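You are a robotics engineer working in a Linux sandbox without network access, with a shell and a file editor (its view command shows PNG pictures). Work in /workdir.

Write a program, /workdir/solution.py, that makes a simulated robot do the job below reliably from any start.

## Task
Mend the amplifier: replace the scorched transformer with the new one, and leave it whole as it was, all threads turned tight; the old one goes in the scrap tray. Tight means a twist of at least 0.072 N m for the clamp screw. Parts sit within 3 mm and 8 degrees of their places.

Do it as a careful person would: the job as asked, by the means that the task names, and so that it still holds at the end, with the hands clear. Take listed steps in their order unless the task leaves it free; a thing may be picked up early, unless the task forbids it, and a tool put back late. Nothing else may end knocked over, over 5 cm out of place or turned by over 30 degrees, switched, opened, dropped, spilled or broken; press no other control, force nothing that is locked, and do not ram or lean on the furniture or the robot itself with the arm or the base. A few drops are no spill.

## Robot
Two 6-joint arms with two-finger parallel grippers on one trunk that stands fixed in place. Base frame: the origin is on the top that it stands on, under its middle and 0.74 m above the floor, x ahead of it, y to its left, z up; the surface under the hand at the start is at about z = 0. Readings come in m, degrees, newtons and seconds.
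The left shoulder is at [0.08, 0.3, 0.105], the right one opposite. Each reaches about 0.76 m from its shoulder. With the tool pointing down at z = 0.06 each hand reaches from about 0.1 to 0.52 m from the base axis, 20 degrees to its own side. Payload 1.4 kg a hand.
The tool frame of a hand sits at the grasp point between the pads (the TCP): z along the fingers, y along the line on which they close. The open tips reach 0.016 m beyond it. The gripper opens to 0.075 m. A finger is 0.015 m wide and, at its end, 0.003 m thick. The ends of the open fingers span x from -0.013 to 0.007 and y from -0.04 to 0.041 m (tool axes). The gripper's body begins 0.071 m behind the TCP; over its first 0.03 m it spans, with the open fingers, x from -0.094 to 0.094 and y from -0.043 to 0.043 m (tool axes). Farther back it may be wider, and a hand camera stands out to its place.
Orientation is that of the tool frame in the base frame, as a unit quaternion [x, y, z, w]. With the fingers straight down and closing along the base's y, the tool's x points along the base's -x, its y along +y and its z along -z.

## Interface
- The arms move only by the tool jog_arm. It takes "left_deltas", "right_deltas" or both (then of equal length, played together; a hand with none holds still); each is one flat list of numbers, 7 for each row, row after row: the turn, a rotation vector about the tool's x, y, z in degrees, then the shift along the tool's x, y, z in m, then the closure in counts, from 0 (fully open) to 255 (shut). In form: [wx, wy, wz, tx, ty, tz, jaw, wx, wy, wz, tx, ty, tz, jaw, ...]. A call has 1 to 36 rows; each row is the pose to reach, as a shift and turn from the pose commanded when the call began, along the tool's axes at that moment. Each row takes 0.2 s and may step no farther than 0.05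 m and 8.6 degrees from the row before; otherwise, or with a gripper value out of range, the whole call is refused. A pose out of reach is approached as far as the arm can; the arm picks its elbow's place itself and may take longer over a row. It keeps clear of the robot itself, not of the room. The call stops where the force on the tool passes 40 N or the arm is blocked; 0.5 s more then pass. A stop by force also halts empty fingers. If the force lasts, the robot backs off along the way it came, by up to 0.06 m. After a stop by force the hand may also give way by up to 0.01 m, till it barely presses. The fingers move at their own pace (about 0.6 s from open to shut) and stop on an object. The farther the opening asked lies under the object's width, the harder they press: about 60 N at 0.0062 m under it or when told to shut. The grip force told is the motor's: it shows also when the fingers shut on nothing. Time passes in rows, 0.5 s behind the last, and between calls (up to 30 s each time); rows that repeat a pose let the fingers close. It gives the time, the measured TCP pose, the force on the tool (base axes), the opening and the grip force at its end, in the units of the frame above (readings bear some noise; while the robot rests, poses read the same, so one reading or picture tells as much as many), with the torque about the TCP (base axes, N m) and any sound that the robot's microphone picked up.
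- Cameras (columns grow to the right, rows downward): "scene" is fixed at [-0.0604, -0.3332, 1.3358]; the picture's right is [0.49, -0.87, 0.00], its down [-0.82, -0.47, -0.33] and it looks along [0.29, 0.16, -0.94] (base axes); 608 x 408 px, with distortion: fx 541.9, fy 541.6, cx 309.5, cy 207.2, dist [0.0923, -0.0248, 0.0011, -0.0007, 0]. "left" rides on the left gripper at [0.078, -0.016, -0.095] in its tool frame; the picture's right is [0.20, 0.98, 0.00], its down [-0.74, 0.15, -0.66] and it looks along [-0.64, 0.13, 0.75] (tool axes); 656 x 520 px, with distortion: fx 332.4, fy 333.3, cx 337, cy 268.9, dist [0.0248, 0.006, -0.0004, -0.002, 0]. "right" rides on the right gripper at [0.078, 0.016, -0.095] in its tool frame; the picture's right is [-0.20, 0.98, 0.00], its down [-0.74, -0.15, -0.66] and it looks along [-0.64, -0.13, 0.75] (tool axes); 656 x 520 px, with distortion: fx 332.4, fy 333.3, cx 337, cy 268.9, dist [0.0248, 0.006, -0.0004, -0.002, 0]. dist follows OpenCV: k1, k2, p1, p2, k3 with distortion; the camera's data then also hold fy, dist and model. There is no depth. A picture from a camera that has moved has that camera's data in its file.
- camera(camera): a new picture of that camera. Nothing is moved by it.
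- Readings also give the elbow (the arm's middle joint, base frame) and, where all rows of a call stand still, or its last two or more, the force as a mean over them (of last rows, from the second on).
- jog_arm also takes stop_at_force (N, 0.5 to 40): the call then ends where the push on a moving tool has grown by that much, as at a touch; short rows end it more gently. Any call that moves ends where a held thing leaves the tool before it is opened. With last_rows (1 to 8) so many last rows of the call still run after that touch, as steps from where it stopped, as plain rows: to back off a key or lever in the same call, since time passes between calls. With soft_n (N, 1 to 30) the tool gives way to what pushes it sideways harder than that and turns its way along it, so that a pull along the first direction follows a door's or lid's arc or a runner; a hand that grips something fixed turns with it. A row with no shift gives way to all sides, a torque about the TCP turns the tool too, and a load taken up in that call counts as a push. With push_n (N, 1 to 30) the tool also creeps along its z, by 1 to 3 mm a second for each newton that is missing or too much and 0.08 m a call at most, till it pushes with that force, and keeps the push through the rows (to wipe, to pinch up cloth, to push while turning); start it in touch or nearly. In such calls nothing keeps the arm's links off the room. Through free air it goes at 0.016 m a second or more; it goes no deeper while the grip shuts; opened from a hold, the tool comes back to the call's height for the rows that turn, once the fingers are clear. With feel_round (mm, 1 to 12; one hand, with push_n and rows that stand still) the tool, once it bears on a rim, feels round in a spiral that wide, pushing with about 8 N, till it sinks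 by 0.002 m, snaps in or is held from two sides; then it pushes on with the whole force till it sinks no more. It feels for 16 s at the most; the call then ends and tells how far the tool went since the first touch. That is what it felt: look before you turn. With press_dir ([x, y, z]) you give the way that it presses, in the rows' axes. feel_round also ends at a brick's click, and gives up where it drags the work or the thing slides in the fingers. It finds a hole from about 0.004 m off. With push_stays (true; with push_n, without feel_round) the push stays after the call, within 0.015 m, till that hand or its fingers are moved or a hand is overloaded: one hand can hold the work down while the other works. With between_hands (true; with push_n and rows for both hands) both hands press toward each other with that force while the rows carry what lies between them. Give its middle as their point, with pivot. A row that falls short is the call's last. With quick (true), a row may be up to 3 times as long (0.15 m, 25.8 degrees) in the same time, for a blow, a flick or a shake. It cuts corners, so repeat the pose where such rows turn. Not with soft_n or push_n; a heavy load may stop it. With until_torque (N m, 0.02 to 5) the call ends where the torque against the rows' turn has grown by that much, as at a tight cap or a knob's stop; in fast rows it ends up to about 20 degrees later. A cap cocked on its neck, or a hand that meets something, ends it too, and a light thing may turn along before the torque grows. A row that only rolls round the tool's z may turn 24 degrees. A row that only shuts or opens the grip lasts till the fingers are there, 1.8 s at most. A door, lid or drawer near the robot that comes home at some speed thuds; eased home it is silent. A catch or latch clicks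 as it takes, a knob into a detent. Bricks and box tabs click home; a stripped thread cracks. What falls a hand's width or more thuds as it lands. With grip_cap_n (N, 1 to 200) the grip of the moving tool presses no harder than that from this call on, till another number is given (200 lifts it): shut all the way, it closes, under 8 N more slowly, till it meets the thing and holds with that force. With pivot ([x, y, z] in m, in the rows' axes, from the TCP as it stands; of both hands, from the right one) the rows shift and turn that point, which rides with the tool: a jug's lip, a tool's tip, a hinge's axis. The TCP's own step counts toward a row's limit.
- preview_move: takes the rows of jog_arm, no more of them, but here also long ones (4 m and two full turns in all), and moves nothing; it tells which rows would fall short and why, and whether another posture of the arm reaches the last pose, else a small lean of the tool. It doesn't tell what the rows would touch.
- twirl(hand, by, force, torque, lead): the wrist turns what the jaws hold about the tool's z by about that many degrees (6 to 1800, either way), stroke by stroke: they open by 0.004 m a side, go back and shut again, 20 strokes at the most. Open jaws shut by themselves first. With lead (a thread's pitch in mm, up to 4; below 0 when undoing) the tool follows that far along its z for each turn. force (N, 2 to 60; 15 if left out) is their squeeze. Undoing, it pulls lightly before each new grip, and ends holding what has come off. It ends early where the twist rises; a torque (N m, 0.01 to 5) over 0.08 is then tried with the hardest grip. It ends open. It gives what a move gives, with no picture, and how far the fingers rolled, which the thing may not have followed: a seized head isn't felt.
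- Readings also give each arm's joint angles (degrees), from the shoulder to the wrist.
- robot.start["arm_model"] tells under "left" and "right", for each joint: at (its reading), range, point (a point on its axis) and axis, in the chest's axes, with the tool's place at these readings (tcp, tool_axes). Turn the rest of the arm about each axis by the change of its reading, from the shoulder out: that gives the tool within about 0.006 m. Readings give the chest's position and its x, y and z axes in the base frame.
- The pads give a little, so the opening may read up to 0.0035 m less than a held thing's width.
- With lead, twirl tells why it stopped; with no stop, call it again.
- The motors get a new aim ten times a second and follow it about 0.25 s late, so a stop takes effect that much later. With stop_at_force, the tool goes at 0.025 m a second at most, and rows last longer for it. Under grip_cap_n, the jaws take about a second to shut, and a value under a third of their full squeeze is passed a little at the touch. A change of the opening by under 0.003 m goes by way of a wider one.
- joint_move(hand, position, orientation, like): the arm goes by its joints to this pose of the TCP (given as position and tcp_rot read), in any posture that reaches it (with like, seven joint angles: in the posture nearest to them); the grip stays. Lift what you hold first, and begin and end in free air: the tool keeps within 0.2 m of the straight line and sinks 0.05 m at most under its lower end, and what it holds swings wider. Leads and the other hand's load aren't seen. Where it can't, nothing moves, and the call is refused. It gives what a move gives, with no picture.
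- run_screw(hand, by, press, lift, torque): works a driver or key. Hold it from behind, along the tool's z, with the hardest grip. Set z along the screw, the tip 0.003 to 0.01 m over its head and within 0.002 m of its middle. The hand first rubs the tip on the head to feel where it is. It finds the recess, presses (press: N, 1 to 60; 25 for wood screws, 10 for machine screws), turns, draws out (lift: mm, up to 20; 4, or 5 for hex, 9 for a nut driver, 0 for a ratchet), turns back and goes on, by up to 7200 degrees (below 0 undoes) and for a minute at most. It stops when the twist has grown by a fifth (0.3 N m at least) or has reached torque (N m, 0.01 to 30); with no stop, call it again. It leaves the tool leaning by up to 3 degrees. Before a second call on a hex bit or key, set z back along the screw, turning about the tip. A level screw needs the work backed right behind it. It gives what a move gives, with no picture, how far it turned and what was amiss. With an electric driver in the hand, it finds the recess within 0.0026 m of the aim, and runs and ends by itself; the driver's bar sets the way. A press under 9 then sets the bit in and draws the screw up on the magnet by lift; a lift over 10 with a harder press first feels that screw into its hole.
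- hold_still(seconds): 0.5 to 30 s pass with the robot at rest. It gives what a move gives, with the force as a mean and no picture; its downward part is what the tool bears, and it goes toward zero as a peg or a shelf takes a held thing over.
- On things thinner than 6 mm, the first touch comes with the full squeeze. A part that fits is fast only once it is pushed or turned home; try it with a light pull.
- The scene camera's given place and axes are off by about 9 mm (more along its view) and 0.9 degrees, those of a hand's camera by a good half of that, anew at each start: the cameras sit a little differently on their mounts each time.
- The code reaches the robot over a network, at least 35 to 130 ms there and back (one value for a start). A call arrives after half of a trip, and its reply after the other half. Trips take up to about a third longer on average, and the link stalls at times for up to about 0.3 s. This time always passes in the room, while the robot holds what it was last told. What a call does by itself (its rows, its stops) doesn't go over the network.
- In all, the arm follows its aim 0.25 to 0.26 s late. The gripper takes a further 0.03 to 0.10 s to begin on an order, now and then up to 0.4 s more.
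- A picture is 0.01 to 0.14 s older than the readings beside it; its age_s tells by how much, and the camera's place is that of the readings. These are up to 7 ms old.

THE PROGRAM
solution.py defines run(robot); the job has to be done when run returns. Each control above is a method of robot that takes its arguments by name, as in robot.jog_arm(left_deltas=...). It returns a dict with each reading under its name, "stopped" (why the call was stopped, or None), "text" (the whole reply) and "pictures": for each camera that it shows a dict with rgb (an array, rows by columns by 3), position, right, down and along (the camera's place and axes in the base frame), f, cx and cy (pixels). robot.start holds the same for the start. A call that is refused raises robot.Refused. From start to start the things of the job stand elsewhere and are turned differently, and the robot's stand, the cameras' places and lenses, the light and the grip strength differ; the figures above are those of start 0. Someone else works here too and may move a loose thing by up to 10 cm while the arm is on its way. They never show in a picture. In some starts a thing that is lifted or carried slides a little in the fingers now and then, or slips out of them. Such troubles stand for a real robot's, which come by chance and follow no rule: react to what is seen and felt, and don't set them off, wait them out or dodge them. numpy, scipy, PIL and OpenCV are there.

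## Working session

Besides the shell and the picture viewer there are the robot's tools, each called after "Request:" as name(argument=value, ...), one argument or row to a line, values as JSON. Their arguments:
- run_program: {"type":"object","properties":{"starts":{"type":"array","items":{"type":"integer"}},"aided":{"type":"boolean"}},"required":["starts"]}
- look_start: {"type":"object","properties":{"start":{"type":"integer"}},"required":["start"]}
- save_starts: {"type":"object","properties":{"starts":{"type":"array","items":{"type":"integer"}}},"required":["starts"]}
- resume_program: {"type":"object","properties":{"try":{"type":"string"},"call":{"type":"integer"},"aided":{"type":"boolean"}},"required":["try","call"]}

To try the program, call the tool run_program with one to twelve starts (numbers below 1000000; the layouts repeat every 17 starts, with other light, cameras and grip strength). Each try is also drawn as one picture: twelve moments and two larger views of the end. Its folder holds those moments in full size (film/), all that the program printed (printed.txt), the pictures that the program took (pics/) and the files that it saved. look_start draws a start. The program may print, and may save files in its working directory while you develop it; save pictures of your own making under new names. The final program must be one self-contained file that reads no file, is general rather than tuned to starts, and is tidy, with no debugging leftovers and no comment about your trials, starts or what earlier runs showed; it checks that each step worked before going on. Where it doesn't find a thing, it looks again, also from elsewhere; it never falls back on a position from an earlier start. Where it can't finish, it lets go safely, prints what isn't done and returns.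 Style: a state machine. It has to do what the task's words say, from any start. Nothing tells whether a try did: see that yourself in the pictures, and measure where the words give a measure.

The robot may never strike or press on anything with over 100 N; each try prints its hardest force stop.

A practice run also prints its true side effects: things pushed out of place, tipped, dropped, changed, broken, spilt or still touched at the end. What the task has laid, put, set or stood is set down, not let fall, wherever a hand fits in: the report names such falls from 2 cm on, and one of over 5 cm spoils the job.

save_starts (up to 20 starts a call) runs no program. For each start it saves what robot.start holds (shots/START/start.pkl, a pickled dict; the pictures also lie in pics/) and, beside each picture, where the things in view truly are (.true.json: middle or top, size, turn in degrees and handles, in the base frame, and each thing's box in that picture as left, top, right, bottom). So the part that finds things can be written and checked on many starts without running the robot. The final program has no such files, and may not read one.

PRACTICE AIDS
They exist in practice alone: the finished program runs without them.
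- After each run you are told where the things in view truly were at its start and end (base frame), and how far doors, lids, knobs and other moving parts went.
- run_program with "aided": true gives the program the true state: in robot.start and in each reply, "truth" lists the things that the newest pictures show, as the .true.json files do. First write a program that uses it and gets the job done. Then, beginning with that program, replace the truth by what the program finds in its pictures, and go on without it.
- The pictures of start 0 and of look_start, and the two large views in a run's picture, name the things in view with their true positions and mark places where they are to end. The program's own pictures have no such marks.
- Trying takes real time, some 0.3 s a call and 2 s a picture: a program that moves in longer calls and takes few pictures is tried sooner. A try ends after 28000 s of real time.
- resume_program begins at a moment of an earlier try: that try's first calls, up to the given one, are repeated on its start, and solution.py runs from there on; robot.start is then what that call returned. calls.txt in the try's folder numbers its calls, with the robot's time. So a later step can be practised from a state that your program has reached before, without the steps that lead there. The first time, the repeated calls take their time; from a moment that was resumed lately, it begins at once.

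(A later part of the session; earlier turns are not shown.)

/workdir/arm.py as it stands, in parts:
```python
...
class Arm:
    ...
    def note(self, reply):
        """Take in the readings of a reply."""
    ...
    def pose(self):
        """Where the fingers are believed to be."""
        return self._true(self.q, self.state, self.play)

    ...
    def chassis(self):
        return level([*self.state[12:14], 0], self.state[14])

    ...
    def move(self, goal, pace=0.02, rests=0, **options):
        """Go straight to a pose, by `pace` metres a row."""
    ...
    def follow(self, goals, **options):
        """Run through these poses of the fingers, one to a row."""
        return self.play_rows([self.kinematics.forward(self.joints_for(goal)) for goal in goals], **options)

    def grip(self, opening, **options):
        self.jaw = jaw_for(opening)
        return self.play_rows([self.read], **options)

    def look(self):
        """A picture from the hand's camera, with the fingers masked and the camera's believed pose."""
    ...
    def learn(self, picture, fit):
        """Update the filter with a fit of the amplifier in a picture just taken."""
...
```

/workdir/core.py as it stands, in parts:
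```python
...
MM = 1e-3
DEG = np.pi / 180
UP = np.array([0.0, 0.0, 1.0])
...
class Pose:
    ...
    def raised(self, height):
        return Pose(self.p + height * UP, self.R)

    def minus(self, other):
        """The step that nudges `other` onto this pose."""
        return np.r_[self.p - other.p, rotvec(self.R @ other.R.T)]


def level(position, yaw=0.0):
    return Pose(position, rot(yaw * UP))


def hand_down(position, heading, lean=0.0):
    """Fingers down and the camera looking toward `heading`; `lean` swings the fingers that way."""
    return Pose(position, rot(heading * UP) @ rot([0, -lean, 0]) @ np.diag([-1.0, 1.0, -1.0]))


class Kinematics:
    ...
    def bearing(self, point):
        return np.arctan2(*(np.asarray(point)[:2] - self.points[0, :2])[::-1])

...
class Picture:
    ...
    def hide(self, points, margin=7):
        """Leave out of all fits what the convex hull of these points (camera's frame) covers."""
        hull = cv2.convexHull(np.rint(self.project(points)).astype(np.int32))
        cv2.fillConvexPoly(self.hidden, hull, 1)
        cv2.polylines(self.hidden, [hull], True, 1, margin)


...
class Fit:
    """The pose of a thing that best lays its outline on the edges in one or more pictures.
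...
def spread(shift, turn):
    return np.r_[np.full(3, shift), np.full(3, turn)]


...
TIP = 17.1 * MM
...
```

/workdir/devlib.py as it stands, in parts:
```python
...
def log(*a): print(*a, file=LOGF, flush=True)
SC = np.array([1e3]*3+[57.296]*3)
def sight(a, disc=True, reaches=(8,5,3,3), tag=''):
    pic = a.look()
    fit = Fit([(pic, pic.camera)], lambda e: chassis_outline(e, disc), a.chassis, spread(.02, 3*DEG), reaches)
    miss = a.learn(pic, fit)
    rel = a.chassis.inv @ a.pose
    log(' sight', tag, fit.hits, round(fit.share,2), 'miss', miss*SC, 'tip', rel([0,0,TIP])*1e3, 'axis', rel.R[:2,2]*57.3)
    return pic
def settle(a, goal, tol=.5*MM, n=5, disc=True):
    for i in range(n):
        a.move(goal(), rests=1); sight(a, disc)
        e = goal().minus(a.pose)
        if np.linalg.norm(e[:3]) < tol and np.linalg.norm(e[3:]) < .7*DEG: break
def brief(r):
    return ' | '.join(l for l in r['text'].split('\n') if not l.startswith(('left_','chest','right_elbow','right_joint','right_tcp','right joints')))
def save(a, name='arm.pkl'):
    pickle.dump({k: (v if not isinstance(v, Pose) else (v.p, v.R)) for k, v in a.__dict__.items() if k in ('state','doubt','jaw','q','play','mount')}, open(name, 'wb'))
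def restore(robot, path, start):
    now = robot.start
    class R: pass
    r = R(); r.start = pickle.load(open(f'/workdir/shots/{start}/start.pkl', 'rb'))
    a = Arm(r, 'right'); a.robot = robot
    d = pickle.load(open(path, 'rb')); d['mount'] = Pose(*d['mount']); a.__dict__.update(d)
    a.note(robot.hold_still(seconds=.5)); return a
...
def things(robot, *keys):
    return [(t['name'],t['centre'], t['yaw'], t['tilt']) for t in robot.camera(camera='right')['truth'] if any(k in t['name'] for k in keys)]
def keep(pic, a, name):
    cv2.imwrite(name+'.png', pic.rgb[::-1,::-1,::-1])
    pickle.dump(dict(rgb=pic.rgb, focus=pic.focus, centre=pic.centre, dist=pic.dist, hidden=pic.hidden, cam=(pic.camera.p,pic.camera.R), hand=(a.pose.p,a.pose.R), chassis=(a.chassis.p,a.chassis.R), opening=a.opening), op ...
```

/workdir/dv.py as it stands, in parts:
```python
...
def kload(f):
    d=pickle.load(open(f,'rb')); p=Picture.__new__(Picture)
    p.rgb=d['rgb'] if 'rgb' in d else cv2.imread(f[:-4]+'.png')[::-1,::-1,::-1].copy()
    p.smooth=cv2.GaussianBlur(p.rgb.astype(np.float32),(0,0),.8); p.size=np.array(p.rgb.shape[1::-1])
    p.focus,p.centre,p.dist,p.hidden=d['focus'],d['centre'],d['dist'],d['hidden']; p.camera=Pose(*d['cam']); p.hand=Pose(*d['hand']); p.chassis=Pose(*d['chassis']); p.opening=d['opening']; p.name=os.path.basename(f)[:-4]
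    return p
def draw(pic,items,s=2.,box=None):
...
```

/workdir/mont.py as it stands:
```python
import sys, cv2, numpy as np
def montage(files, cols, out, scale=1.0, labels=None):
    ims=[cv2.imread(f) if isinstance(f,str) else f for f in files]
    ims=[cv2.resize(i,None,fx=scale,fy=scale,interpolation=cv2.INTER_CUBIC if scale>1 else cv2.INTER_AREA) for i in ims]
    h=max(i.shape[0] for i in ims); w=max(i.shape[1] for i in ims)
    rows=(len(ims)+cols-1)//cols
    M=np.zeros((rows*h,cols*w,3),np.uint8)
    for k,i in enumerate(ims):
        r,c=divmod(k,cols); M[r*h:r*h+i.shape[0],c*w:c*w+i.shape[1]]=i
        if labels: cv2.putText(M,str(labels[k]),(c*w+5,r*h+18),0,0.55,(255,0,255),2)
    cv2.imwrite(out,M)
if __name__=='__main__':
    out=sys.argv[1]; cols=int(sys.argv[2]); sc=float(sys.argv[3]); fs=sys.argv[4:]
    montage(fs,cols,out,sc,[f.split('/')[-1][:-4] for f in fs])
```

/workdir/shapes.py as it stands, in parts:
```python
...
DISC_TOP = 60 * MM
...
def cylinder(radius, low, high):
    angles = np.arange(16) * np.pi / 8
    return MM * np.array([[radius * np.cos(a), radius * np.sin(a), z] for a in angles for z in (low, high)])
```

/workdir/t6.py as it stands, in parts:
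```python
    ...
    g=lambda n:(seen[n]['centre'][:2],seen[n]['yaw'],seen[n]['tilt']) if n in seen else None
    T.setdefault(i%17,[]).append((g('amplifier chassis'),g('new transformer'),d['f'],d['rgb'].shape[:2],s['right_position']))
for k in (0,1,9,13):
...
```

```bash
cd /workdir && cut -c1-230 runs/011_start11/log.txt | sed 's/right_//g; s/new transformer//; s/| torque.*//' ; python3 -c "
from dv import *
fs=sorted(glob.glob('runs/011_start11/k*.pkl'))
ps=[kload(fs[i]) for i in (4,6,8,11,16,19)]
montage([draw(p,[(chassis_outline,p.chassis)],1.3,(100,100,556,480)) for p in ps],3,'view/a.png',1,[p.name for p in ps])"
```

```text
h45 88 109 inhand [ 1.42 -0.78 45.78 -0.41  1.65  2.34] seat [  97.96 -297.58  -14.37   -0.39   -1.54  124.32] [('', [0.381, -0.412, 0.024], 41.0, 0)]
h35 86 109 inhand [-1.38  0.85 34.77 -0.45  0.38 -0.41] seat [  98.06 -298.02  -14.09   -1.04   -2.54  125.  ] [('', [0.381, -0.412, 0.024], 41.0, 0)]
h0 87 110 inhand [ 0.67 -1.    0.34 -0.17  1.01 -2.73] seat [  98.41 -297.11  -13.6    -1.59   -3.69  127.24] [('', [0.381, -0.412, 0.024], 41.0, 0)]
h0 92 108 inhand [-0.1   0.26 -0.67  0.23  0.24 -0.32] seat [  98.62 -297.22  -13.6    -1.45   -3.75  127.58] [('', [0.381, -0.412, 0.024], 41.0, 0)]
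time_s: 377.4 | position: [0.3721, -0.4255, 0.0344] | ft_force: [1.7, -1.7, -0.2] | mean force: [0.23, 0.03, 0.2] 
gripped 75 89 inhand [-0.21 -1.2  -0.1  -0.06 -0.92  0.11] seat [  97.93 -296.86  -14.05   -1.64   -2.57  127.25] [('', [0.381, -0.412, 0.024], 41.0, 0)]
lifted 66 89 inhand [-0.65 -1.36  0.15  0.01 -1.76  0.13] seat [  95.24 -297.17   51.57   -0.98   -1.13  127.08] [('', [0.378, -0.412, 0.089], 41.0, 1)]
 sight 105 124 [ 0.29  0.52  1.2   0.44 -0.01  0.12]
over 69 91 inhand [-1.15 -0.95  0.8   1.67 -4.8  -2.46] seat [-1.85  2.29 60.28  4.14 -0.2   2.7 ] [('', [0.274, -0.13, 0.096], -83.0, 4)]
time_s: 390.6 | position: [0.2764, -0.116, 0.0842] | ft_force: [1.3, 0.4, -1.9] | mean force: [-0.33, -0.67, -2.01] 
 sight 113 136 [-0.73  0.01  0.32  0.13 -0.02  0.11]
s32 72 92 inhand [-1.7  -1.02  1.21  1.74 -5.82 -2.29] seat [ 1.47  1.52 32.56  1.21  0.25 -0.22] [('', [0.278, -0.13, 0.068], -86.0, 1)]
time_s: 392.2 | position: [0.2744, -0.1165, 0.0792] | ft_force: [0.0, -0.5, -2.4] | mean force: [0.17, -0.58, -2.37] 
 sight 123 144 [-0.58  0.1   0.03  0.13 -0.03  0.06]
s28 70 91 inhand [-1.62 -1.13  1.2   2.27 -5.72 -2.36] seat [ 0.11  0.34 27.73  0.06 -0.42  0.04] [('', [0.276, -0.131, 0.064], -86.0, 1)]
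time_s: 393.6 | position: [0.2754, -0.1175, 0.0792] | ft_force: [-2.1, -1.2, -3.7] | mean force: [-1.93, -2.33, -4.17] 
 sight 123 144 [ 0.12 -0.    0.04  0.08 -0.14 -0.07]
s28 70 90 inhand [-1.75 -1.17  1.29  2.46 -5.94 -2.36] seat [ 0.15  0.39 27.48  0.08 -0.34  0.08] [('', [0.277, -0.131, 0.064], -86.0, 1)]
time_s: 395.6 | position: [0.2755, -0.1186, 0.0703] | ft_force: [0.2, 0.7, -2.5] | mean force: [0.46, 1.09, -2.14] 
 sight 116 138 [ 0.   -0.3   0.52  0.06 -0.35 -0.04]
s18 73 91 inhand [-1.8  -1.13  1.32  2.33 -6.08 -2.35] seat [ 0.07 -0.71 18.55  0.17 -0.1  -0.12] [('', [0.277, -0.132, 0.055], -86.0, 1)]
time_s: 397.4 | position: [0.2748, -0.1171, 0.064] | ft_force: [0.2, 0.4, -3.5] | mean force: [0.44, 0.13, -2.25] 
 sight 107 132 [-0.46  0.13  0.42  0.15 -0.59  0.03]
s12 74 91 inhand [-1.88 -1.15  1.42  2.48 -6.14 -2.39] seat [ 0.18 -0.29 11.99  0.07 -0.03  0.16] [('', [0.277, -0.132, 0.048], -86.0, 2)]
time_s: 398.8 | position: [0.2748, -0.1171, 0.064] | ft_force: [0.3, 0.1, -3.3] | mean force: [0.19, -0.01, -3.13] 
 sight 107 132 [-0.19  0.02  0.24  0.1  -0.52  0.02]
s12 72 90 inhand [-1.79 -1.16  1.33  2.51 -5.99 -2.41] seat [ 0.25 -0.37 12.04 -0.06 -0.09  0.18] [('', [0.277, -0.132, 0.048], -86.0, 2)]
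time_s: 400.7 | position: [0.2748, -0.1173, 0.0584] | ft_force: [-0.6, 0.4, -2.4] | mean force: [-0.18, 0.06, -1.99] 
 sight 107 130 [-0.19 -0.15 -0.17  0.06 -0.42  0.11]
s6 75 91 inhand [-1.61 -1.08  1.17  2.46 -5.66 -2.62] seat [-0.15 -0.23  6.99 -0.31 -0.08  0.12] [('', [0.276, -0.132, 0.043], -86.0, 1)]
time_s: 402.3 | position: [0.2755, -0.1175, 0.0533] | ft_force: [-0.5, 1.1, -0.4] | mean force: [0.03, 2.16, -0.68] 
 sight 99 127 [-0.55  0.08  0.19  0.15 -0.42 -0.1 ]
s2 76 89 inhand [-2.   -1.14  1.44  2.69 -6.35 -2.53] seat [ 0.16  0.39  1.57  0.68  0.15 -0.13] [('', [0.277, -0.132, 0.038], -86.0, 1)]
time_s: 403.7 | position: [0.2748, -0.1165, 0.053] | ft_force: [-0.9, 0.1, 2.3] | mean force: [-0.18, 0.01, 1.96] 
 sight 101 128 [-0.14  0.18 -0.53  0.19 -0.4   0.11]
s0 75 89 inhand [-1.85 -1.18  1.37  2.69 -6.1  -2.5 ] seat [ 0.28  0.3   1.67  0.03 -0.13 -0.2 ] [('', [0.277, -0.131, 0.038], -86.0, 2)]
time_s: 405.1 | position: [0.2753, -0.1174, 0.0524] | ft_force: [-0.1, 2.4, 8.0] | mean force: [-0.14, 2.08, 8.66] 
 sight 104 129 [-0.06 -0.63 -0.08  0.07 -0.31 -0.14]
s-1 73 91 inhand [-2.28 -1.22  1.05  3.03 -7.3  -2.43] seat [ 0.63  0.01  1.62  0.67 -0.36  0.13] [('', [0.277, -0.132, 0.038], -86.0, 1)]
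time_s: 406.6 | position: [0.2756, -0.1175, 0.0519] | ft_force: [-4.1, 0.4, 11.8] | mean force: [-3.91, 0.83, 12.23] 
 sight 103 129 [ 0.08  0.04 -0.68  0.16 -0.16 -0.16]
s-1 72 91 inhand [-2.83 -1.29  1.1   3.42 -8.45 -2.35] seat [ 0.71  0.18  1.46  1.02 -0.12  0.12] [('', [0.277, -0.132, 0.038], -86.0, 1)]
time_s: 408.6 | position: [0.2755, -0.117, 0.053] | ft_force: [0.3, 0.0, 0.7] | mean force: [-0.51, -0.42, -0.28] 
 sight 105 125 [-0.1   0.51  0.75  0.14 -0.09  0.03]
open 93 109 inhand [-3.03 -1.61  1.7   3.95 -9.04 -1.92] seat [ 0.84  0.44  1.14  1.78 -0.44 -0.23] [('', [0.277, -0.132, 0.037], -86.0, 0)]
 sight 120 144 [-0.26  0.57  0.49  0.19 -0.03  0.18]
up 96 109 inhand [-8.19 -5.38 34.85  5.21 -7.25 -2.15] seat [ 1.13 -0.16  1.24  0.29 -1.89  0.12] [('', [0.277, -0.132, 0.037], -86.0, 0)]
```

View /workdir/view/a.png

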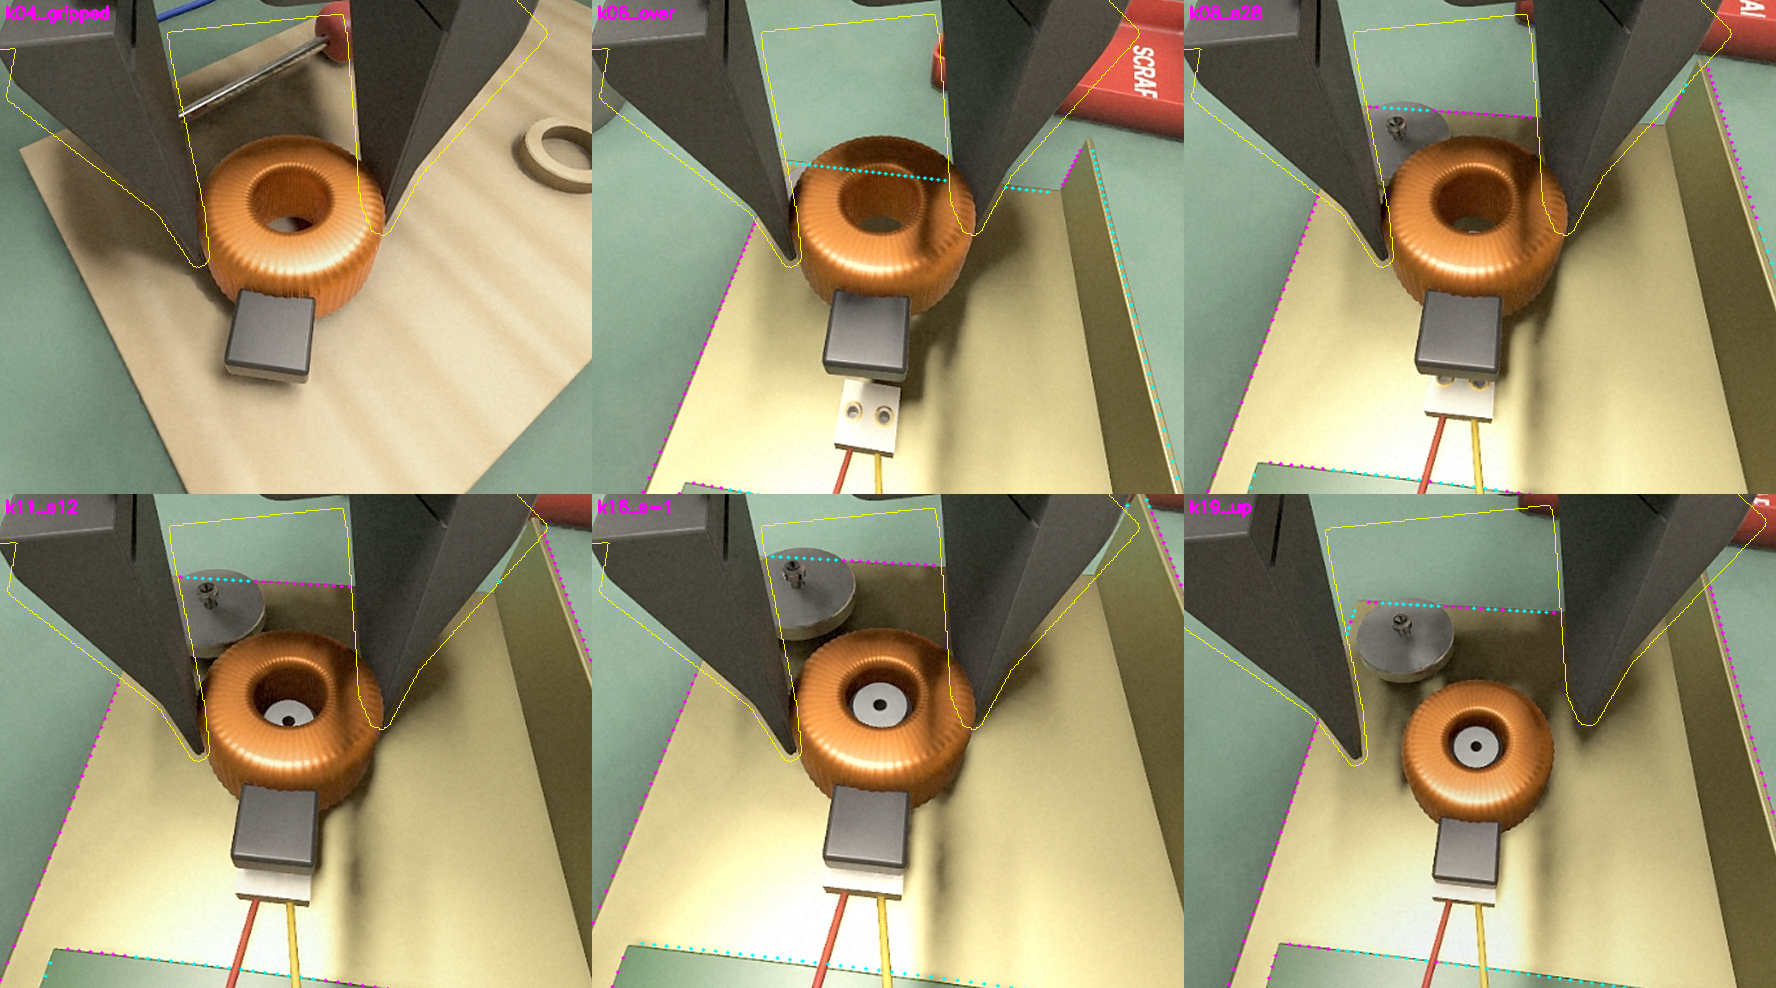

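```bash
cd /workdir && tail -1 runs/011_start11/calls.txt; cat > exp.py <<'EOF'

def run(robot):
    a = restore(robot, '/workdir/runs/011_start11/arm.pkl', 11)
    b = a.kinematics.bearing(a.chassis.p)
    n = [0]
    def disc(guess, sp, tag, reaches=(8,5,3,3), learn=False):
        p = a.look()
        f = Fit([(p,p.camera)], disc_outline, guess, sp, reaches)
        inh = a.pose.inv @ f.pose
        keep(p, a, f'k{n[0]:02d}_{tag}'); n[0] += 1
        if learn:
            p.hide((p.camera.inv @ f.pose)(cylinder(24,-8,0)))
            fc = Fit([(p, p.camera)], chassis_outline, a.chassis, spread(.02, 3*DEG), (5,3,3))
            log(' sight', fc.hits, fc.shown, a.learn(p, fc)*SC)
        log(tag, f.hits, f.shown, 'inhand', inh.minus(G.inv)*SC, 'seat', (a.pose@inh).minus(seat())*SC, things(robot, 'clamp'))
        return inh
    seat = lambda: a.chassis.raised(DISC_TOP)
    G = hand_down([0,0,-.0075+TIP], 130*DEG)
    D = a.chassis @ level([-.0615,-.042,.036])
    a.grip(.062)
    for h in (.04, .018, .0, .0):
        a.move(D.raised(h) @ G, rests=1)
        D = a.pose @ disc(level(D.p, D.yaw), spread(.01, .5*DEG), f'h{int(h*1e3)}')
    inh = a.pose.inv @ D
    log(brief(a.grip(0, grip_cap_n=25)))
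    inh = disc(a.pose@inh, spread(.005, 1*DEG), 'gripped')
    a.move(a.pose.raised(.048), pace=.01)
    a.move(seat().raised(.022) @ inh.inv)
    inh = disc(a.pose@inh, spread(.005, 1*DEG), 'over', learn=True)
    for h in (15, 15, 9, 9, 4, 1, 0):
        log(brief(a.move(seat().raised(h*MM) @ inh.inv, pace=.003, rests=2)))
        inh = disc(a.pose@inh, spread(.005, 1*DEG), f's{h}', learn=True)
    log(brief(a.grip(.062)))
    a.move(a.pose.raised(.025))
    disc(seat(), spread(.005, 1*DEG), 'up', learn=True)
    a.grip(.018)
    at = lambda z, h: hand_down(a.chassis.p+(DISC_TOP+TIP+z)*UP, b+h*DEG)
    S = 90; z = .004
    a.move(at(.012, S)); sight(a)
    save(a, 'arm_disc.pkl'); log('CALL disc', a.reply['time_s'])
    for k in range(9):
        sight(a)
        settle(a, lambda: at(z, S), n=2, tol=.8*MM)
        keep(a.look(), a, f'k{n[0]:02d}_screw{k}'); n[0] += 1
        r = a.grip(0, grip_cap_n=20); log('shut', brief(r))
        r = a.follow([at(z-.0004*u, S-2*S*u) for u in np.arange(1,25)/24], until_torque=.1); log('turned', brief(r)); sight(a)
        r = a.grip(.018); log(k, things(robot, 'clamp'))
        z = max(z-.0004, .0007)
        a.follow([at(z+.001, -S+2*S*u) for u in np.arange(1,10)/9], quick=True)
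        save(a, f'arm{k}.pkl'); log('CALL', k, a.reply['time_s'])
EOF
sh mk
```

```text
462 410.3 s camera
```

Request:
resume_program(
  try="011_start11",
  call=462,
  aided=true,
)

```text
start 11: the program ran to its end; ended at 564 s after 143 calls; force stops 0; side effects: none; picture: runs/012_start11/film.png
truly, at the start (base frame, m): amplifier chassis middle [0.287, -0.157, 0.031], turned -86.0 degrees; new transformer middle [0.381, -0.412, 0.024], turned 41.0 degrees; clamp disc middle [0.276, -0.122, 0.053], turned -86.0 degrees; clamp screw middle [0.276, -0.122, 0.052], turned -86.0 degrees; scorched transformer middle [0.277, -0.132, 0.037], turned -86.0 degrees; scrap top [0.377, 0.147, 0.004], turned -97.0 degrees; yellow test lead middle [0.32, 0.32, 0.003]; leaflet middle [0.558, -0.181, 0.133], turned -90.0 degrees; scrap tray middle [0.377, 0.147, 0.015], turned -97.0 degrees; red test lead middle [0.319, 0.43, 0.003]; spares board middle [0.298, -0.424, 0.011], turned -94.0 degrees; yellow plug middle [0.196, 0.293, 0.007], turned -90.0 degrees; yellow plug middle [0.196, 0.347, 0.007], turned -90.0 degrees; cross screwdriver middle [0.293, -0.486, 0.024], turned -4.0 degrees; red plug middle [0.206, 0.457, 0.007], turned -90.0 degrees; blue test lead middle [0.319, -0.61, 0.003]
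truly, at the end (base frame, m): amplifier chassis middle [0.286, -0.157, 0.031], turned -86.0 degrees; new transformer middle [0.277, -0.132, 0.037], turned -85.0 degrees; clamp disc middle [0.276, -0.122, 0.053], turned -90.0 degrees; clamp screw middle [0.276, -0.122, 0.052], turned -63.0 degrees; scorched transformer middle [0.34, 0.113, 0.026], turned -102.0 degrees; scrap top [0.377, 0.146, 0.004], turned -97.0 degrees; yellow test lead middle [0.32, 0.32, 0.003]; scrap tray middle [0.377, 0.146, 0.015], turned -97.0 degrees; red test lead middle [0.319, 0.43, 0.003]; yellow plug middle [0.196, 0.293, 0.007], turned -90.0 degrees; yellow plug middle [0.196, 0.347, 0.007], turned -90.0 degrees; leaflet middle [0.558, -0.181, 0.133], turned -90.0 degrees; red plug middle [0.206, 0.457, 0.007], turned -90.0 degrees; spares board middle [0.298, -0.424, 0.011], turned -94.0 degrees; yellow polishing cloth middle [0.519, 0.61, 0.017], its own corners [[0.501, 0.616, 0.001], [0.475, 0.54, 0.001], [0.579, 0.601, 0.001], [0.61, 0.663, 0.001]], 22% lying open; cross screwdriver middle [0.293, -0.486, 0.024], turned -4.0 degrees
```

```bash
cd /workdir; grep -v '^ sight' runs/012_start11/log.txt | sed 's/right_//g; s/clamp //g; s/| position: \[[^]]*\]//' | cut -c1-250
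```

```text
h40 58 60 inhand [-1.5  -1.08 40.46  0.38  0.26  0.18] seat [-44.75  58.78 -23.2   -0.04  -0.04  -0.  ] [('disc', [0.231, -0.064, 0.029], -90.0, 0), ('screw', [0.231, -0.065, 0.034], 110.0, 0)]
h18 54 60 inhand [ 0.24  0.2  18.24  0.02  0.04  0.06] seat [-45.2   59.42 -22.7   -0.     0.03  -0.  ] [('disc', [0.231, -0.064, 0.029], -90.0, 0), ('screw', [0.231, -0.065, 0.034], 110.0, 0)]
h0 45 60 inhand [ 1.66  0.99 -0.96 -0.    0.03  0.02] seat [-46.9   58.55 -21.17   0.05  -0.06  -0.  ] [('disc', [0.231, -0.064, 0.029], -90.0, 0), ('screw', [0.231, -0.065, 0.034], 110.0, 0)]
h0 48 60 inhand [ 0.11  0.1  -1.7   0.02 -0.08 -0.18] seat [-47.1   58.38 -21.19   0.    -0.07   0.  ] [('disc', [0.231, -0.064, 0.029], -90.0, 0), ('screw', [0.231, -0.065, 0.034], 110.0, 0)]
time_s: 421.0  | ft_force: [0.6, 0.1, -0.7] | mean force: [-0.22, -0.25, -0.1] | torque: [-0.02, 0.01, 0.01] | width: 0.0472 | gripper_force: 20.9
gripped 33 41 inhand [ 0.48 -0.1  -1.77  0.06  0.01 -0.18] seat [-47.13  58.29 -20.83  -0.08  -0.     0.  ] [('disc', [0.231, -0.064, 0.029], -90.0, 0), ('screw', [0.231, -0.065, 0.034], 110.0, 0)]
over 35 41 inhand [ 0.35 -0.1  -1.73  0.24  0.12 -0.18] seat [ 0.12 -0.48 22.82 -0.17 -0.36 -0.27] [('disc', [0.277, -0.123, 0.074], -90.0, 1), ('screw', [0.277, -0.123, 0.073], 110.0, 1)]
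time_s: 426.0  | ft_force: [1.1, 0.5, 0.2] | mean force: [0.55, 0.75, 0.32] | torque: [-0.03, 0.03, -0.02] | width: 0.0472 | gripper_force: 21.5
s15 36 42 inhand [ 0.34 -0.13 -1.7   0.38  0.14 -0.18] seat [ 0.13  0.08 15.72 -0.18  0.   -0.34] [('disc', [0.277, -0.122, 0.067], -90.0, 0), ('screw', [0.277, -0.122, 0.066], 110.0, 0)]
time_s: 427.4  | ft_force: [-0.6, 0.0, -0.3] | mean force: [-0.85, 0.04, 0.22] | torque: [-0.01, 0.0, 0.0] | width: 0.0472 | gripper_force: 21.0
s15 35 41 inhand [ 0.44 -0.1  -1.86  0.4   0.25 -0.18] seat [ 0.11  0.4  15.35 -0.09  0.29  0.13] [('disc', [0.277, -0.121, 0.067], -90.0, 1), ('screw', [0.277, -0.122, 0.066], 110.0, 1)]
time_s: 429.3  | ft_force: [0.5, 1.6, -0.7] | mean force: [1.18, 1.49, 0.53] | torque: [-0.04, 0.0, -0.03] | width: 0.0472 | gripper_force: 20.5
s9 36 41 inhand [ 0.54 -0.11 -1.99  0.38  0.34 -0.17] seat [-0.23 -0.66  8.61  0.18  0.16  0.09] [('disc', [0.277, -0.122, 0.06], -90.0, 1), ('screw', [0.277, -0.122, 0.059], 110.0, 1)]
time_s: 430.8  | ft_force: [-0.4, -0.8, -2.5] | mean force: [-0.18, -1.03, -1.97] | torque: [0.0, 0.01, 0.0] | width: 0.0472 | gripper_force: 21.1
s9 37 41 inhand [ 0.5  -0.09 -1.93  0.34  0.35 -0.17] seat [-0.18 -0.48  8.54  0.02 -0.09 -0.09] [('disc', [0.277, -0.122, 0.06], -90.0, 1), ('screw', [0.277, -0.122, 0.059], 110.0, 1)]
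time_s: 432.4  | ft_force: [0.3, -0.2, 8.2] | mean force: [-0.49, -0.72, 7.09] | torque: [0.04, -0.03, 0.01] | width: 0.0472 | gripper_force: 21.0
s4 37 41 inhand [ 0.51 -0.11 -1.94  0.41  0.31 -0.17] seat [ 0.11 -0.29  7.74 -0.14 -0.17  0.  ] [('disc', [0.277, -0.122, 0.059], -90.0, 1), ('screw', [0.276, -0.122, 0.058], 112.0, 1)]
time_s: 434.2  | ft_force: [0.1, 0.4, 7.8] | mean force: [0.41, 0.49, 8.24] | torque: [-0.13, -0.03, 0.0] | width: 0.0472 | gripper_force: 21.1
s1 39 41 inhand [ 0.48 -0.11 -2.45  0.67  0.17 -0.18] seat [-0.94 -0.59  2.07 -0.28 -0.13  0.13] [('disc', [0.276, -0.122, 0.053], -90.0, 1), ('screw', [0.276, -0.122, 0.056], 114.0, 0)]
time_s: 435.6  | ft_force: [-1.4, 0.5, 11.2] | mean force: [-1.49, 0.17, 12.14] | torque: [-0.18, -0.09, 0.0] | width: 0.0472 | gripper_force: 21.0
s0 38 41 inhand [ 0.48 -0.1  -2.45  0.7   0.1  -0.18] seat [-0.9  -0.65  1.96 -0.28 -0.11  0.22] [('disc', [0.276, -0.122, 0.053], -90.0, 1), ('screw', [0.276, -0.122, 0.056], 114.0, 0)]
time_s: 437.6  | ft_force: [0.0, -0.8, 0.1] | mean force: [0.18, -0.08, 0.12] | torque: [0.0, -0.02, 0.05] | width: 0.0619 | gripper_force: 0.1
up 60 60 inhand [ 1.61 -1.06 17.4   1.12  0.23  0.05] seat [ 0.14 -0.11  0.48 -0.14 -0.07 -0.03] [('disc', [0.276, -0.122, 0.053], -90.0, 0), ('screw', [0.276, -0.122, 0.056], 114.0, 0)]
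CALL disc 444.8
shut time_s: 447.7  | ft_force: [-0.4, -0.6, 0.3] | mean force: [-0.72, -0.2, 0.4] | torque: [0.05, 0.01, 0.0] | width: 0.0076 | gripper_force: 34.5
turned time_s: 455.2  | ft_force: [1.9, 1.1, 1.3] | torque: [0.05, 0.03, 0.04] | width: 0.0076 | gripper_force: 34.0
0 [('disc', [0.276, -0.122, 0.053], -90.0, 0), ('screw', [0.276, -0.122, 0.056], -68.0, 0)]
CALL 0 459.1
shut time_s: 462.0  | ft_force: [0.6, 1.3, 0.7] | mean force: [0.98, 0.99, 0.72] | torque: [-0.04, 0.06, -0.02] | width: 0.0079 | gripper_force: 31.2
turned time_s: 469.1  | ft_force: [3.3, 1.7, 1.2] | torque: [-0.03, 0.04, 0.06] | width: 0.0079 | gripper_force: 32.0
1 [('disc', [0.276, -0.122, 0.053], -90.0, 0), ('screw', [0.276, -0.122, 0.055], 114.0, 0)]
CALL 1 472.7
shut time_s: 475.5  | ft_force: [-0.2, 2.4, 1.1] | mean force: [0.2, 0.99, 0.35] | torque: [-0.11, 0.02, 0.02] | width: 0.0079 | gripper_force: 35.9
turned time_s: 482.2  | ft_force: [1.7, 2.3, -0.1] | torque: [0.04, -0.05, 0.04] | width: 0.0079 | gripper_force: 36.4
2 [('disc', [0.276, -0.122, 0.053], -90.0, 0), ('screw', [0.276, -0.122, 0.055], -63.0, 0)]
CALL 2 485.8
shut time_s: 489.6  | ft_force: [-0.5, 0.1, -0.2] | mean force: [0.28, 0.1, -0.06] | torque: [0.02, 0.03, 0.02] | width: 0.0079 | gripper_force: 36.4
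turned time_s: 495.9  | ft_force: [1.9, 2.1, 1.0] | torque: [-0.07, -0.12, 0.06] | width: 0.0079 | gripper_force: 36.7
3 [('disc', [0.276, -0.122, 0.053], -90.0, 0), ('screw', [0.276, -0.122, 0.054], 117.0, 0)]
CALL 3 499.6
shut time_s: 502.3  | ft_force: [-2.0, -1.7, -0.3] | mean force: [-0.87, -1.21, 0.0] | torque: [0.07, -0.02, 0.02] | width: 0.0079 | gripper_force: 35.5
turned time_s: 507.8  | ft_force: [2.6, 1.6, 0.6] | torque: [0.01, -0.03, 0.06] | width: 0.0079 | gripper_force: 35.9
4 [('disc', [0.276, -0.122, 0.053], -90.0, 0), ('screw', [0.276, -0.122, 0.054], -63.0, 0)]
CALL 4 511.3
shut time_s: 515.2  | ft_force: [-0.5, 0.2, -0.4] | mean force: [-0.31, -0.11, 0.04] | torque: [-0.09, -0.05, -0.01] | width: 0.0079 | gripper_force: 37.0
turned time_s: 521.5  | ft_force: [0.7, 1.0, 0.5] | torque: [0.09, 0.03, 0.03] | width: 0.0079 | gripper_force: 36.9
5 [('disc', [0.276, -0.122, 0.053], -90.0, 0), ('screw', [0.276, -0.122, 0.054], 117.0, 0)]
CALL 5 525.1
shut time_s: 527.8  | ft_force: [1.6, 2.0, 1.3] | mean force: [0.02, 0.68, 0.07] | torque: [-0.08, 0.02, -0.03] | width: 0.0079 | gripper_force: 37.2
turned time_s: 534.9  | ft_force: [1.4, 0.7, 0.3] | torque: [-0.03, 0.01, 0.09] | width: 0.0079 | gripper_force: 36.7
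6 [('disc', [0.276, -0.122, 0.053], -90.0, 0), ('screw', [0.276, -0.122, 0.053], -63.0, 0)]
CALL 6 538.9
shut time_s: 541.6  | ft_force: [-0.5, -1.8, 0.2] | mean force: [0.08, -0.08, -0.04] | torque: [0.04, 0.0, 0.0] | width: 0.0079 | gripper_force: 37.2
turned time_s: 547.9  | ft_force: [2.0, 2.7, -0.1] | torque: [-0.03, 0.06, 0.02] | width: 0.0079 | gripper_force: 37.0
7 [('disc', [0.276, -0.122, 0.053], -90.0, 0), ('screw', [0.276, -0.122, 0.053], 117.0, 0)]
CALL 7 551.5
shut time_s: 554.2  | ft_force: [1.6, 0.5, 0.7] | mean force: [0.72, 0.9, 0.38] | torque: [-0.09, 0.03, 0.01] | width: 0.0079 | gripper_force: 36.6
turned time_s: 560.5  | ft_force: [4.0, 0.6, 0.1] | torque: [0.06, 0.09, 0.07] | width: 0.0079 | gripper_force: 37.1
8 [('disc', [0.276, -0.122, 0.053], -90.0, 0), ('screw', [0.276, -0.122, 0.052], -63.0, 0)]
CALL 8 564.3
```

```bash
cd /workdir && tail -1 runs/012_start11/calls.txt; cat > exp.py <<'EOF'

def run(robot):
    a = restore(robot, '/workdir/runs/012_start11/arm8.pkl', 11)
    b = a.kinematics.bearing(a.chassis.p)
    at = lambda z, h: hand_down(a.chassis.p+(DISC_TOP+TIP+z)*UP, b+h*DEG)
    S = 90; z = .0007
    for k in range(2):
        sight(a)
        settle(a, lambda: at(z, S), n=2, tol=.8*MM)
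        r = a.grip(0, grip_cap_n=20); log('shut', brief(r))
        over = 0
        for h in range(80, -91, -10):
            r = a.follow([at(z, h+5), at(z, h), at(z, h), at(z, h)])
            log(h, round((np.arctan2(-a.read.R[0,1], a.read.R[1,1])-b)/DEG,1), r['right_torque'], r['right_width'], r['right_gripper_force'], things(robot, 'clamp'), r['stopped'], 'SOUND' if 'sound' in r['text'] or 'crack' in r['text'] else '')
            over += abs(r['right_torque'][2]) > .16
            if over > 2: break
        r = a.grip(.018); log(k, things(robot, 'clamp'))
        if over > 2: break
        a.follow([at(z+.001, -S+2*S*u) for u in np.arange(1,10)/9], quick=True)
    save(a)
EOF
sh mk
```

```text
605 564.3 s jog_arm
```

Request:
resume_program(
  try="012_start11",
  call=605,
  aided=true,
)

```text
start 11: the program ran to its end; ended at 632 s after 87 calls; force stops 0; side effects: none; picture: runs/013_start11/film.png
truly, at the start (base frame, m): amplifier chassis middle [0.287, -0.157, 0.031], turned -86.0 degrees; new transformer middle [0.381, -0.412, 0.024], turned 41.0 degrees; clamp disc middle [0.276, -0.122, 0.053], turned -86.0 degrees; clamp screw middle [0.276, -0.122, 0.052], turned -86.0 degrees; scorched transformer middle [0.277, -0.132, 0.037], turned -86.0 degrees; scrap top [0.377, 0.147, 0.004], turned -97.0 degrees; yellow test lead middle [0.32, 0.32, 0.003]; leaflet middle [0.558, -0.181, 0.133], turned -90.0 degrees; scrap tray middle [0.377, 0.147, 0.015], turned -97.0 degrees; red test lead middle [0.319, 0.43, 0.003]; spares board middle [0.298, -0.424, 0.011], turned -94.0 degrees; yellow plug middle [0.196, 0.293, 0.007], turned -90.0 degrees; yellow plug middle [0.196, 0.347, 0.007], turned -90.0 degrees; cross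 screwdriver middle [0.293, -0.486, 0.024], turned -4.0 degrees; red plug middle [0.206, 0.457, 0.007], turned -90.0 degrees; blue test lead middle [0.319, -0.61, 0.003]
truly, at the end (base frame, m): amplifier chassis middle [0.286, -0.157, 0.031], turned -86.0 degrees; new transformer middle [0.277, -0.132, 0.037], turned -85.0 degrees; clamp disc middle [0.276, -0.122, 0.053], turned -90.0 degrees; clamp screw middle [0.276, -0.122, 0.052], turned 59.0 degrees; scorched transformer middle [0.34, 0.113, 0.026], turned -102.0 degrees; scrap top [0.377, 0.146, 0.004], turned -97.0 degrees; yellow test lead middle [0.32, 0.32, 0.003]; scrap tray middle [0.377, 0.146, 0.015], turned -97.0 degrees; red test lead middle [0.319, 0.43, 0.003]; yellow plug middle [0.196, 0.293, 0.007], turned -90.0 degrees; yellow plug middle [0.196, 0.347, 0.007], turned -90.0 degrees; red plug middle [0.206, 0.457, 0.007], turned -90.0 degrees; leaflet middle [0.558, -0.181, 0.133], turned -90.0 degrees; spares board middle [0.298, -0.424, 0.011], turned -94.0 degrees; yellow polishing cloth middle [0.519, 0.61, 0.017], its own corners [[0.501, 0.616, 0.001], [0.475, 0.54, 0.001], [0.579, 0.601, 0.001], [0.61, 0.663, 0.001]], 22% lying open; cross screwdriver middle [0.293, -0.486, 0.024], turned -4.0 degrees
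```

```bash
cd /workdir; grep -v '^ sight' runs/013_start11/log.txt | sed 's/right_//g; s/clamp //g; s/| position: \[[^]]*\]//' | cut -c1-200
```

```text
shut time_s: 568.0  | ft_force: [-1.3, -1.5, 0.8] | mean force: [-0.46, -0.88, -0.24] | torque: [0.06, 0.05, 0.0] | width: 0.0076 | gripper_force: 36.1
80 79.2 [0.06, 0.03, 0.03] 0.0076 36.3 [('disc', [0.276, -0.122, 0.053], -90.0, 0), ('screw', [0.276, -0.122, 0.052], -73.0, 0)] None 
70 68.9 [-0.02, -0.02, 0.01] 0.0076 36.1 [('disc', [0.276, -0.122, 0.053], -90.0, 0), ('screw', [0.276, -0.122, 0.052], -83.0, 0)] None 
60 58.4 [0.04, -0.05, 0.05] 0.0076 36.6 [('disc', [0.276, -0.122, 0.053], -90.0, 0), ('screw', [0.276, -0.122, 0.052], -94.0, 0)] None 
50 48.9 [0.03, -0.02, 0.06] 0.0076 36.1 [('disc', [0.276, -0.122, 0.053], -90.0, 0), ('screw', [0.276, -0.122, 0.052], -103.0, 0)] None 
40 38.8 [-0.06, 0.06, 0.02] 0.0076 36.2 [('disc', [0.276, -0.122, 0.053], -90.0, 0), ('screw', [0.276, -0.122, 0.052], -113.0, 0)] None 
30 28.6 [-0.01, 0.02, 0.04] 0.0076 36.4 [('disc', [0.276, -0.122, 0.053], -90.0, 0), ('screw', [0.276, -0.122, 0.052], -124.0, 0)] None 
20 18.5 [-0.08, 0.06, 0.04] 0.0076 36.6 [('disc', [0.276, -0.122, 0.053], -90.0, 0), ('screw', [0.276, -0.122, 0.052], -134.0, 0)] None 
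10 8.4 [0.05, 0.04, 0.02] 0.0076 36.4 [('disc', [0.276, -0.122, 0.053], -90.0, 0), ('screw', [0.276, -0.122, 0.052], -144.0, 0)] None 
0 -0.7 [0.03, 0.0, 0.05] 0.0076 36.4 [('disc', [0.276, -0.122, 0.053], -90.0, 0), ('screw', [0.276, -0.122, 0.052], -153.0, 0)] None 
-10 -11.6 [0.0, -0.08, 0.03] 0.0076 36.7 [('disc', [0.276, -0.122, 0.053], -90.0, 0), ('screw', [0.276, -0.122, 0.052], -164.0, 0)] None 
-20 -21.3 [-0.08, 0.04, 0.0] 0.0076 36.7 [('disc', [0.276, -0.122, 0.053], -90.0, 0), ('screw', [0.276, -0.122, 0.052], -174.0, 0)] None 
-30 -31.1 [0.01, -0.05, 0.03] 0.0076 37.2 [('disc', [0.276, -0.122, 0.053], -90.0, 0), ('screw', [0.276, -0.122, 0.052], 176.0, 0)] None 
-40 -40.9 [-0.03, 0.12, 0.06] 0.0076 36.0 [('disc', [0.276, -0.122, 0.053], -90.0, 0), ('screw', [0.276, -0.122, 0.052], 166.0, 0)] None 
-50 -51.3 [-0.03, 0.19, 0.04] 0.0076 36.5 [('disc', [0.276, -0.122, 0.053], -90.0, 0), ('screw', [0.276, -0.122, 0.052], 156.0, 0)] None 
-60 -61.3 [-0.04, -0.02, 0.03] 0.0076 36.7 [('disc', [0.276, -0.122, 0.053], -90.0, 0), ('screw', [0.276, -0.122, 0.052], 146.0, 0)] None 
-70 -71.4 [-0.03, 0.08, 0.03] 0.0076 36.5 [('disc', [0.276, -0.122, 0.053], -90.0, 0), ('screw', [0.276, -0.122, 0.052], 136.0, 0)] None 
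-80 -81.2 [-0.13, -0.06, 0.04] 0.0076 36.4 [('disc', [0.276, -0.122, 0.053], -90.0, 0), ('screw', [0.276, -0.122, 0.052], 126.0, 0)] None 
-90 -91.2 [0.06, 0.07, 0.06] 0.0076 36.1 [('disc', [0.276, -0.122, 0.053], -90.0, 0), ('screw', [0.276, -0.122, 0.052], 116.0, 0)] None 
0 [('disc', [0.276, -0.122, 0.053], -90.0, 0), ('screw', [0.276, -0.122, 0.052], 116.0, 0)]
shut time_s: 601.7  | ft_force: [-0.2, 2.3, 1.6] | mean force: [0.89, 1.83, 0.78] | torque: [-0.03, -0.02, -0.01] | width: 0.0079 | gripper_force: 36.8
80 79.7 [0.05, -0.04, 0.07] 0.0079 36.8 [('disc', [0.276, -0.122, 0.053], -90.0, 0), ('screw', [0.276, -0.122, 0.052], 107.0, 0)] None 
70 68.6 [0.03, -0.01, 0.08] 0.0079 37.1 [('disc', [0.276, -0.122, 0.053], -90.0, 0), ('screw', [0.276, -0.122, 0.052], 97.0, 0)] None 
60 58.9 [-0.08, 0.07, 0.07] 0.0076 35.9 [('disc', [0.276, -0.122, 0.053], -90.0, 0), ('screw', [0.276, -0.122, 0.052], 90.0, 0)] None 
50 48.7 [0.05, 0.0, 0.09] 0.0076 35.4 [('disc', [0.276, -0.122, 0.053], -90.0, 0), ('screw', [0.276, -0.122, 0.052], 81.0, 0)] None 
40 38.5 [0.11, 0.01, 0.06] 0.0076 36.4 [('disc', [0.276, -0.122, 0.053], -90.0, 0), ('screw', [0.276, -0.122, 0.052], 78.0, 0)] None 
30 28.9 [0.02, -0.02, 0.13] 0.0076 35.6 [('disc', [0.276, -0.122, 0.053], -90.0, 0), ('screw', [0.276, -0.122, 0.052], 78.0, 0)] None 
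20 18.7 [0.07, -0.04, 0.07] 0.0076 34.9 [('disc', [0.276, -0.122, 0.053], -90.0, 0), ('screw', [0.276, -0.122, 0.052], 77.0, 0)] None 
10 8.6 [-0.09, 0.06, 0.04] 0.0076 34.4 [('disc', [0.276, -0.122, 0.053], -90.0, 0), ('screw', [0.276, -0.122, 0.052], 77.0, 0)] None 
0 -1.0 [-0.08, 0.17, 0.12] 0.0076 35.1 [('disc', [0.276, -0.122, 0.053], -90.0, 0), ('screw', [0.276, -0.122, 0.052], 71.0, 0)] None 
-10 -11.1 [-0.07, 0.15, 0.17] 0.0076 35.7 [('disc', [0.276, -0.122, 0.053], -90.0, 0), ('screw', [0.276, -0.122, 0.052], 64.0, 0)] None 
-20 -21.4 [-0.07, 0.14, 0.13] 0.0076 35.8 [('disc', [0.276, -0.122, 0.053], -90.0, 0), ('screw', [0.276, -0.122, 0.052], 61.0, 0)] None 
-30 -31.3 [-0.04, 0.14, 0.09] 0.0076 35.7 [('disc', [0.276, -0.122, 0.053], -90.0, 0), ('screw', [0.276, -0.122, 0.052], 61.0, 0)] None 
-40 -41.7 [0.13, 0.03, 0.07] 0.0076 35.7 [('disc', [0.276, -0.122, 0.053], -90.0, 0), ('screw', [0.276, -0.122, 0.052], 61.0, 0)] None 
-50 -51.0 [0.03, -0.14, 0.13] 0.0076 34.5 [('disc', [0.276, -0.122, 0.053], -90.0, 0), ('screw', [0.276, -0.122, 0.052], 60.0, 0)] None 
-60 -61.0 [0.0, -0.04, 0.1] 0.0076 35.5 [('disc', [0.276, -0.122, 0.053], -90.0, 0), ('screw', [0.276, -0.122, 0.052], 60.0, 0)] None 
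-70 -71.7 [0.03, -0.06, 0.18] 0.0076 36.6 [('disc', [0.276, -0.122, 0.053], -90.0, 0), ('screw', [0.276, -0.122, 0.052], 59.0, 0)] None 
-80 -81.2 [-0.07, -0.06, 0.11] 0.0076 35.6 [('disc', [0.276, -0.122, 0.053], -90.0, 0), ('screw', [0.276, -0.122, 0.052], 59.0, 0)] None 
-90 -91.2 [0.09, 0.02, 0.06] 0.0076 35.4 [('disc', [0.276, -0.122, 0.053], -90.0, 0), ('screw', [0.276, -0.122, 0.052], 59.0, 0)] None 
1 [('disc', [0.276, -0.122, 0.053], -90.0, 0), ('screw', [0.276, -0.122, 0.052], 59.0, 0)]
```

```bash
cd /workdir && tail -1 runs/013_start11/calls.txt; cat > exp.py <<'EOF'

def run(robot):
    a = restore(robot, '/workdir/runs/013_start11/arm.pkl', 11)
    b = a.kinematics.bearing(a.chassis.p)
    at = lambda z, h: hand_down(a.chassis.p+(DISC_TOP+TIP+z)*UP, b+h*DEG)
    z = .0007
    hd = lambda: round((np.arctan2(-a.read.R[0,1], a.read.R[1,1])-b)/DEG,1)
    def go(h0):
        h = hd()
        a.follow([at(z+.001, h+(h0-h)*u) for u in np.arange(1,10)/9], quick=True)
        sight(a); settle(a, lambda: at(z, h0), n=2, tol=.6*MM)
    go(45)
    for ut in (.075, .1, .14, .2, .3):
        r = a.grip(0, grip_cap_n=200); log('shut', brief(r))
        r = a.follow([at(z, 45-90*u) for u in np.arange(1,31)/30], until_torque=ut); log('turned', ut, hd(), brief(r))
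        r = a.note(robot.hold_still(seconds=1)); log(brief(r))
        r = a.grip(.018); log(things(robot, 'clamp'))
        go(45)
    r = a.note(robot.twirl(hand='right', by=60, force=60, torque=.1, lead=.8)); log(brief(r)); log(things(robot, 'clamp'))
EOF
sh mk
```

```text
692 632.3 s jog_arm
```

Request:
resume_program(
  try="013_start11",
  call=692,
  aided=true,
)

```text
start 11: the program ran to its end; ended at 705 s after 58 calls; force stops 0; side effects: none; picture: runs/014_start11/film.png
truly, at the start (base frame, m): amplifier chassis middle [0.287, -0.157, 0.031], turned -86.0 degrees; new transformer middle [0.381, -0.412, 0.024], turned 41.0 degrees; clamp disc middle [0.276, -0.122, 0.053], turned -86.0 degrees; clamp screw middle [0.276, -0.122, 0.052], turned -86.0 degrees; scorched transformer middle [0.277, -0.132, 0.037], turned -86.0 degrees; scrap top [0.377, 0.147, 0.004], turned -97.0 degrees; yellow test lead middle [0.32, 0.32, 0.003]; leaflet middle [0.558, -0.181, 0.133], turned -90.0 degrees; scrap tray middle [0.377, 0.147, 0.015], turned -97.0 degrees; red test lead middle [0.319, 0.43, 0.003]; spares board middle [0.298, -0.424, 0.011], turned -94.0 degrees; yellow plug middle [0.196, 0.293, 0.007], turned -90.0 degrees; yellow plug middle [0.196, 0.347, 0.007], turned -90.0 degrees; cross screwdriver middle [0.293, -0.486, 0.024], turned -4.0 degrees; red plug middle [0.206, 0.457, 0.007], turned -90.0 degrees; blue test lead middle [0.319, -0.61, 0.003]
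truly, at the end (base frame, m): amplifier chassis middle [0.286, -0.157, 0.031], turned -86.0 degrees; new transformer middle [0.277, -0.132, 0.037], turned -85.0 degrees; clamp disc middle [0.276, -0.122, 0.053], turned -91.0 degrees; clamp screw middle [0.276, -0.122, 0.052], turned 28.0 degrees; scorched transformer middle [0.34, 0.113, 0.026], turned -102.0 degrees; scrap top [0.377, 0.146, 0.004], turned -97.0 degrees; yellow test lead middle [0.32, 0.32, 0.003]; scrap tray middle [0.377, 0.146, 0.015], turned -97.0 degrees; red test lead middle [0.319, 0.43, 0.003]; yellow plug middle [0.196, 0.293, 0.007], turned -90.0 degrees; yellow plug middle [0.196, 0.347, 0.007], turned -90.0 degrees; leaflet middle [0.558, -0.181, 0.133], turned -90.0 degrees; red plug middle [0.206, 0.457, 0.007], turned -90.0 degrees; spares board middle [0.298, -0.424, 0.011], turned -94.0 degrees; yellow polishing cloth middle [0.519, 0.61, 0.017], its own corners [[0.501, 0.616, 0.001], [0.475, 0.54, 0.001], [0.579, 0.601, 0.001], [0.61, 0.663, 0.001]], 22% lying open; cross screwdriver middle [0.293, -0.486, 0.024], turned -4.0 degrees
```

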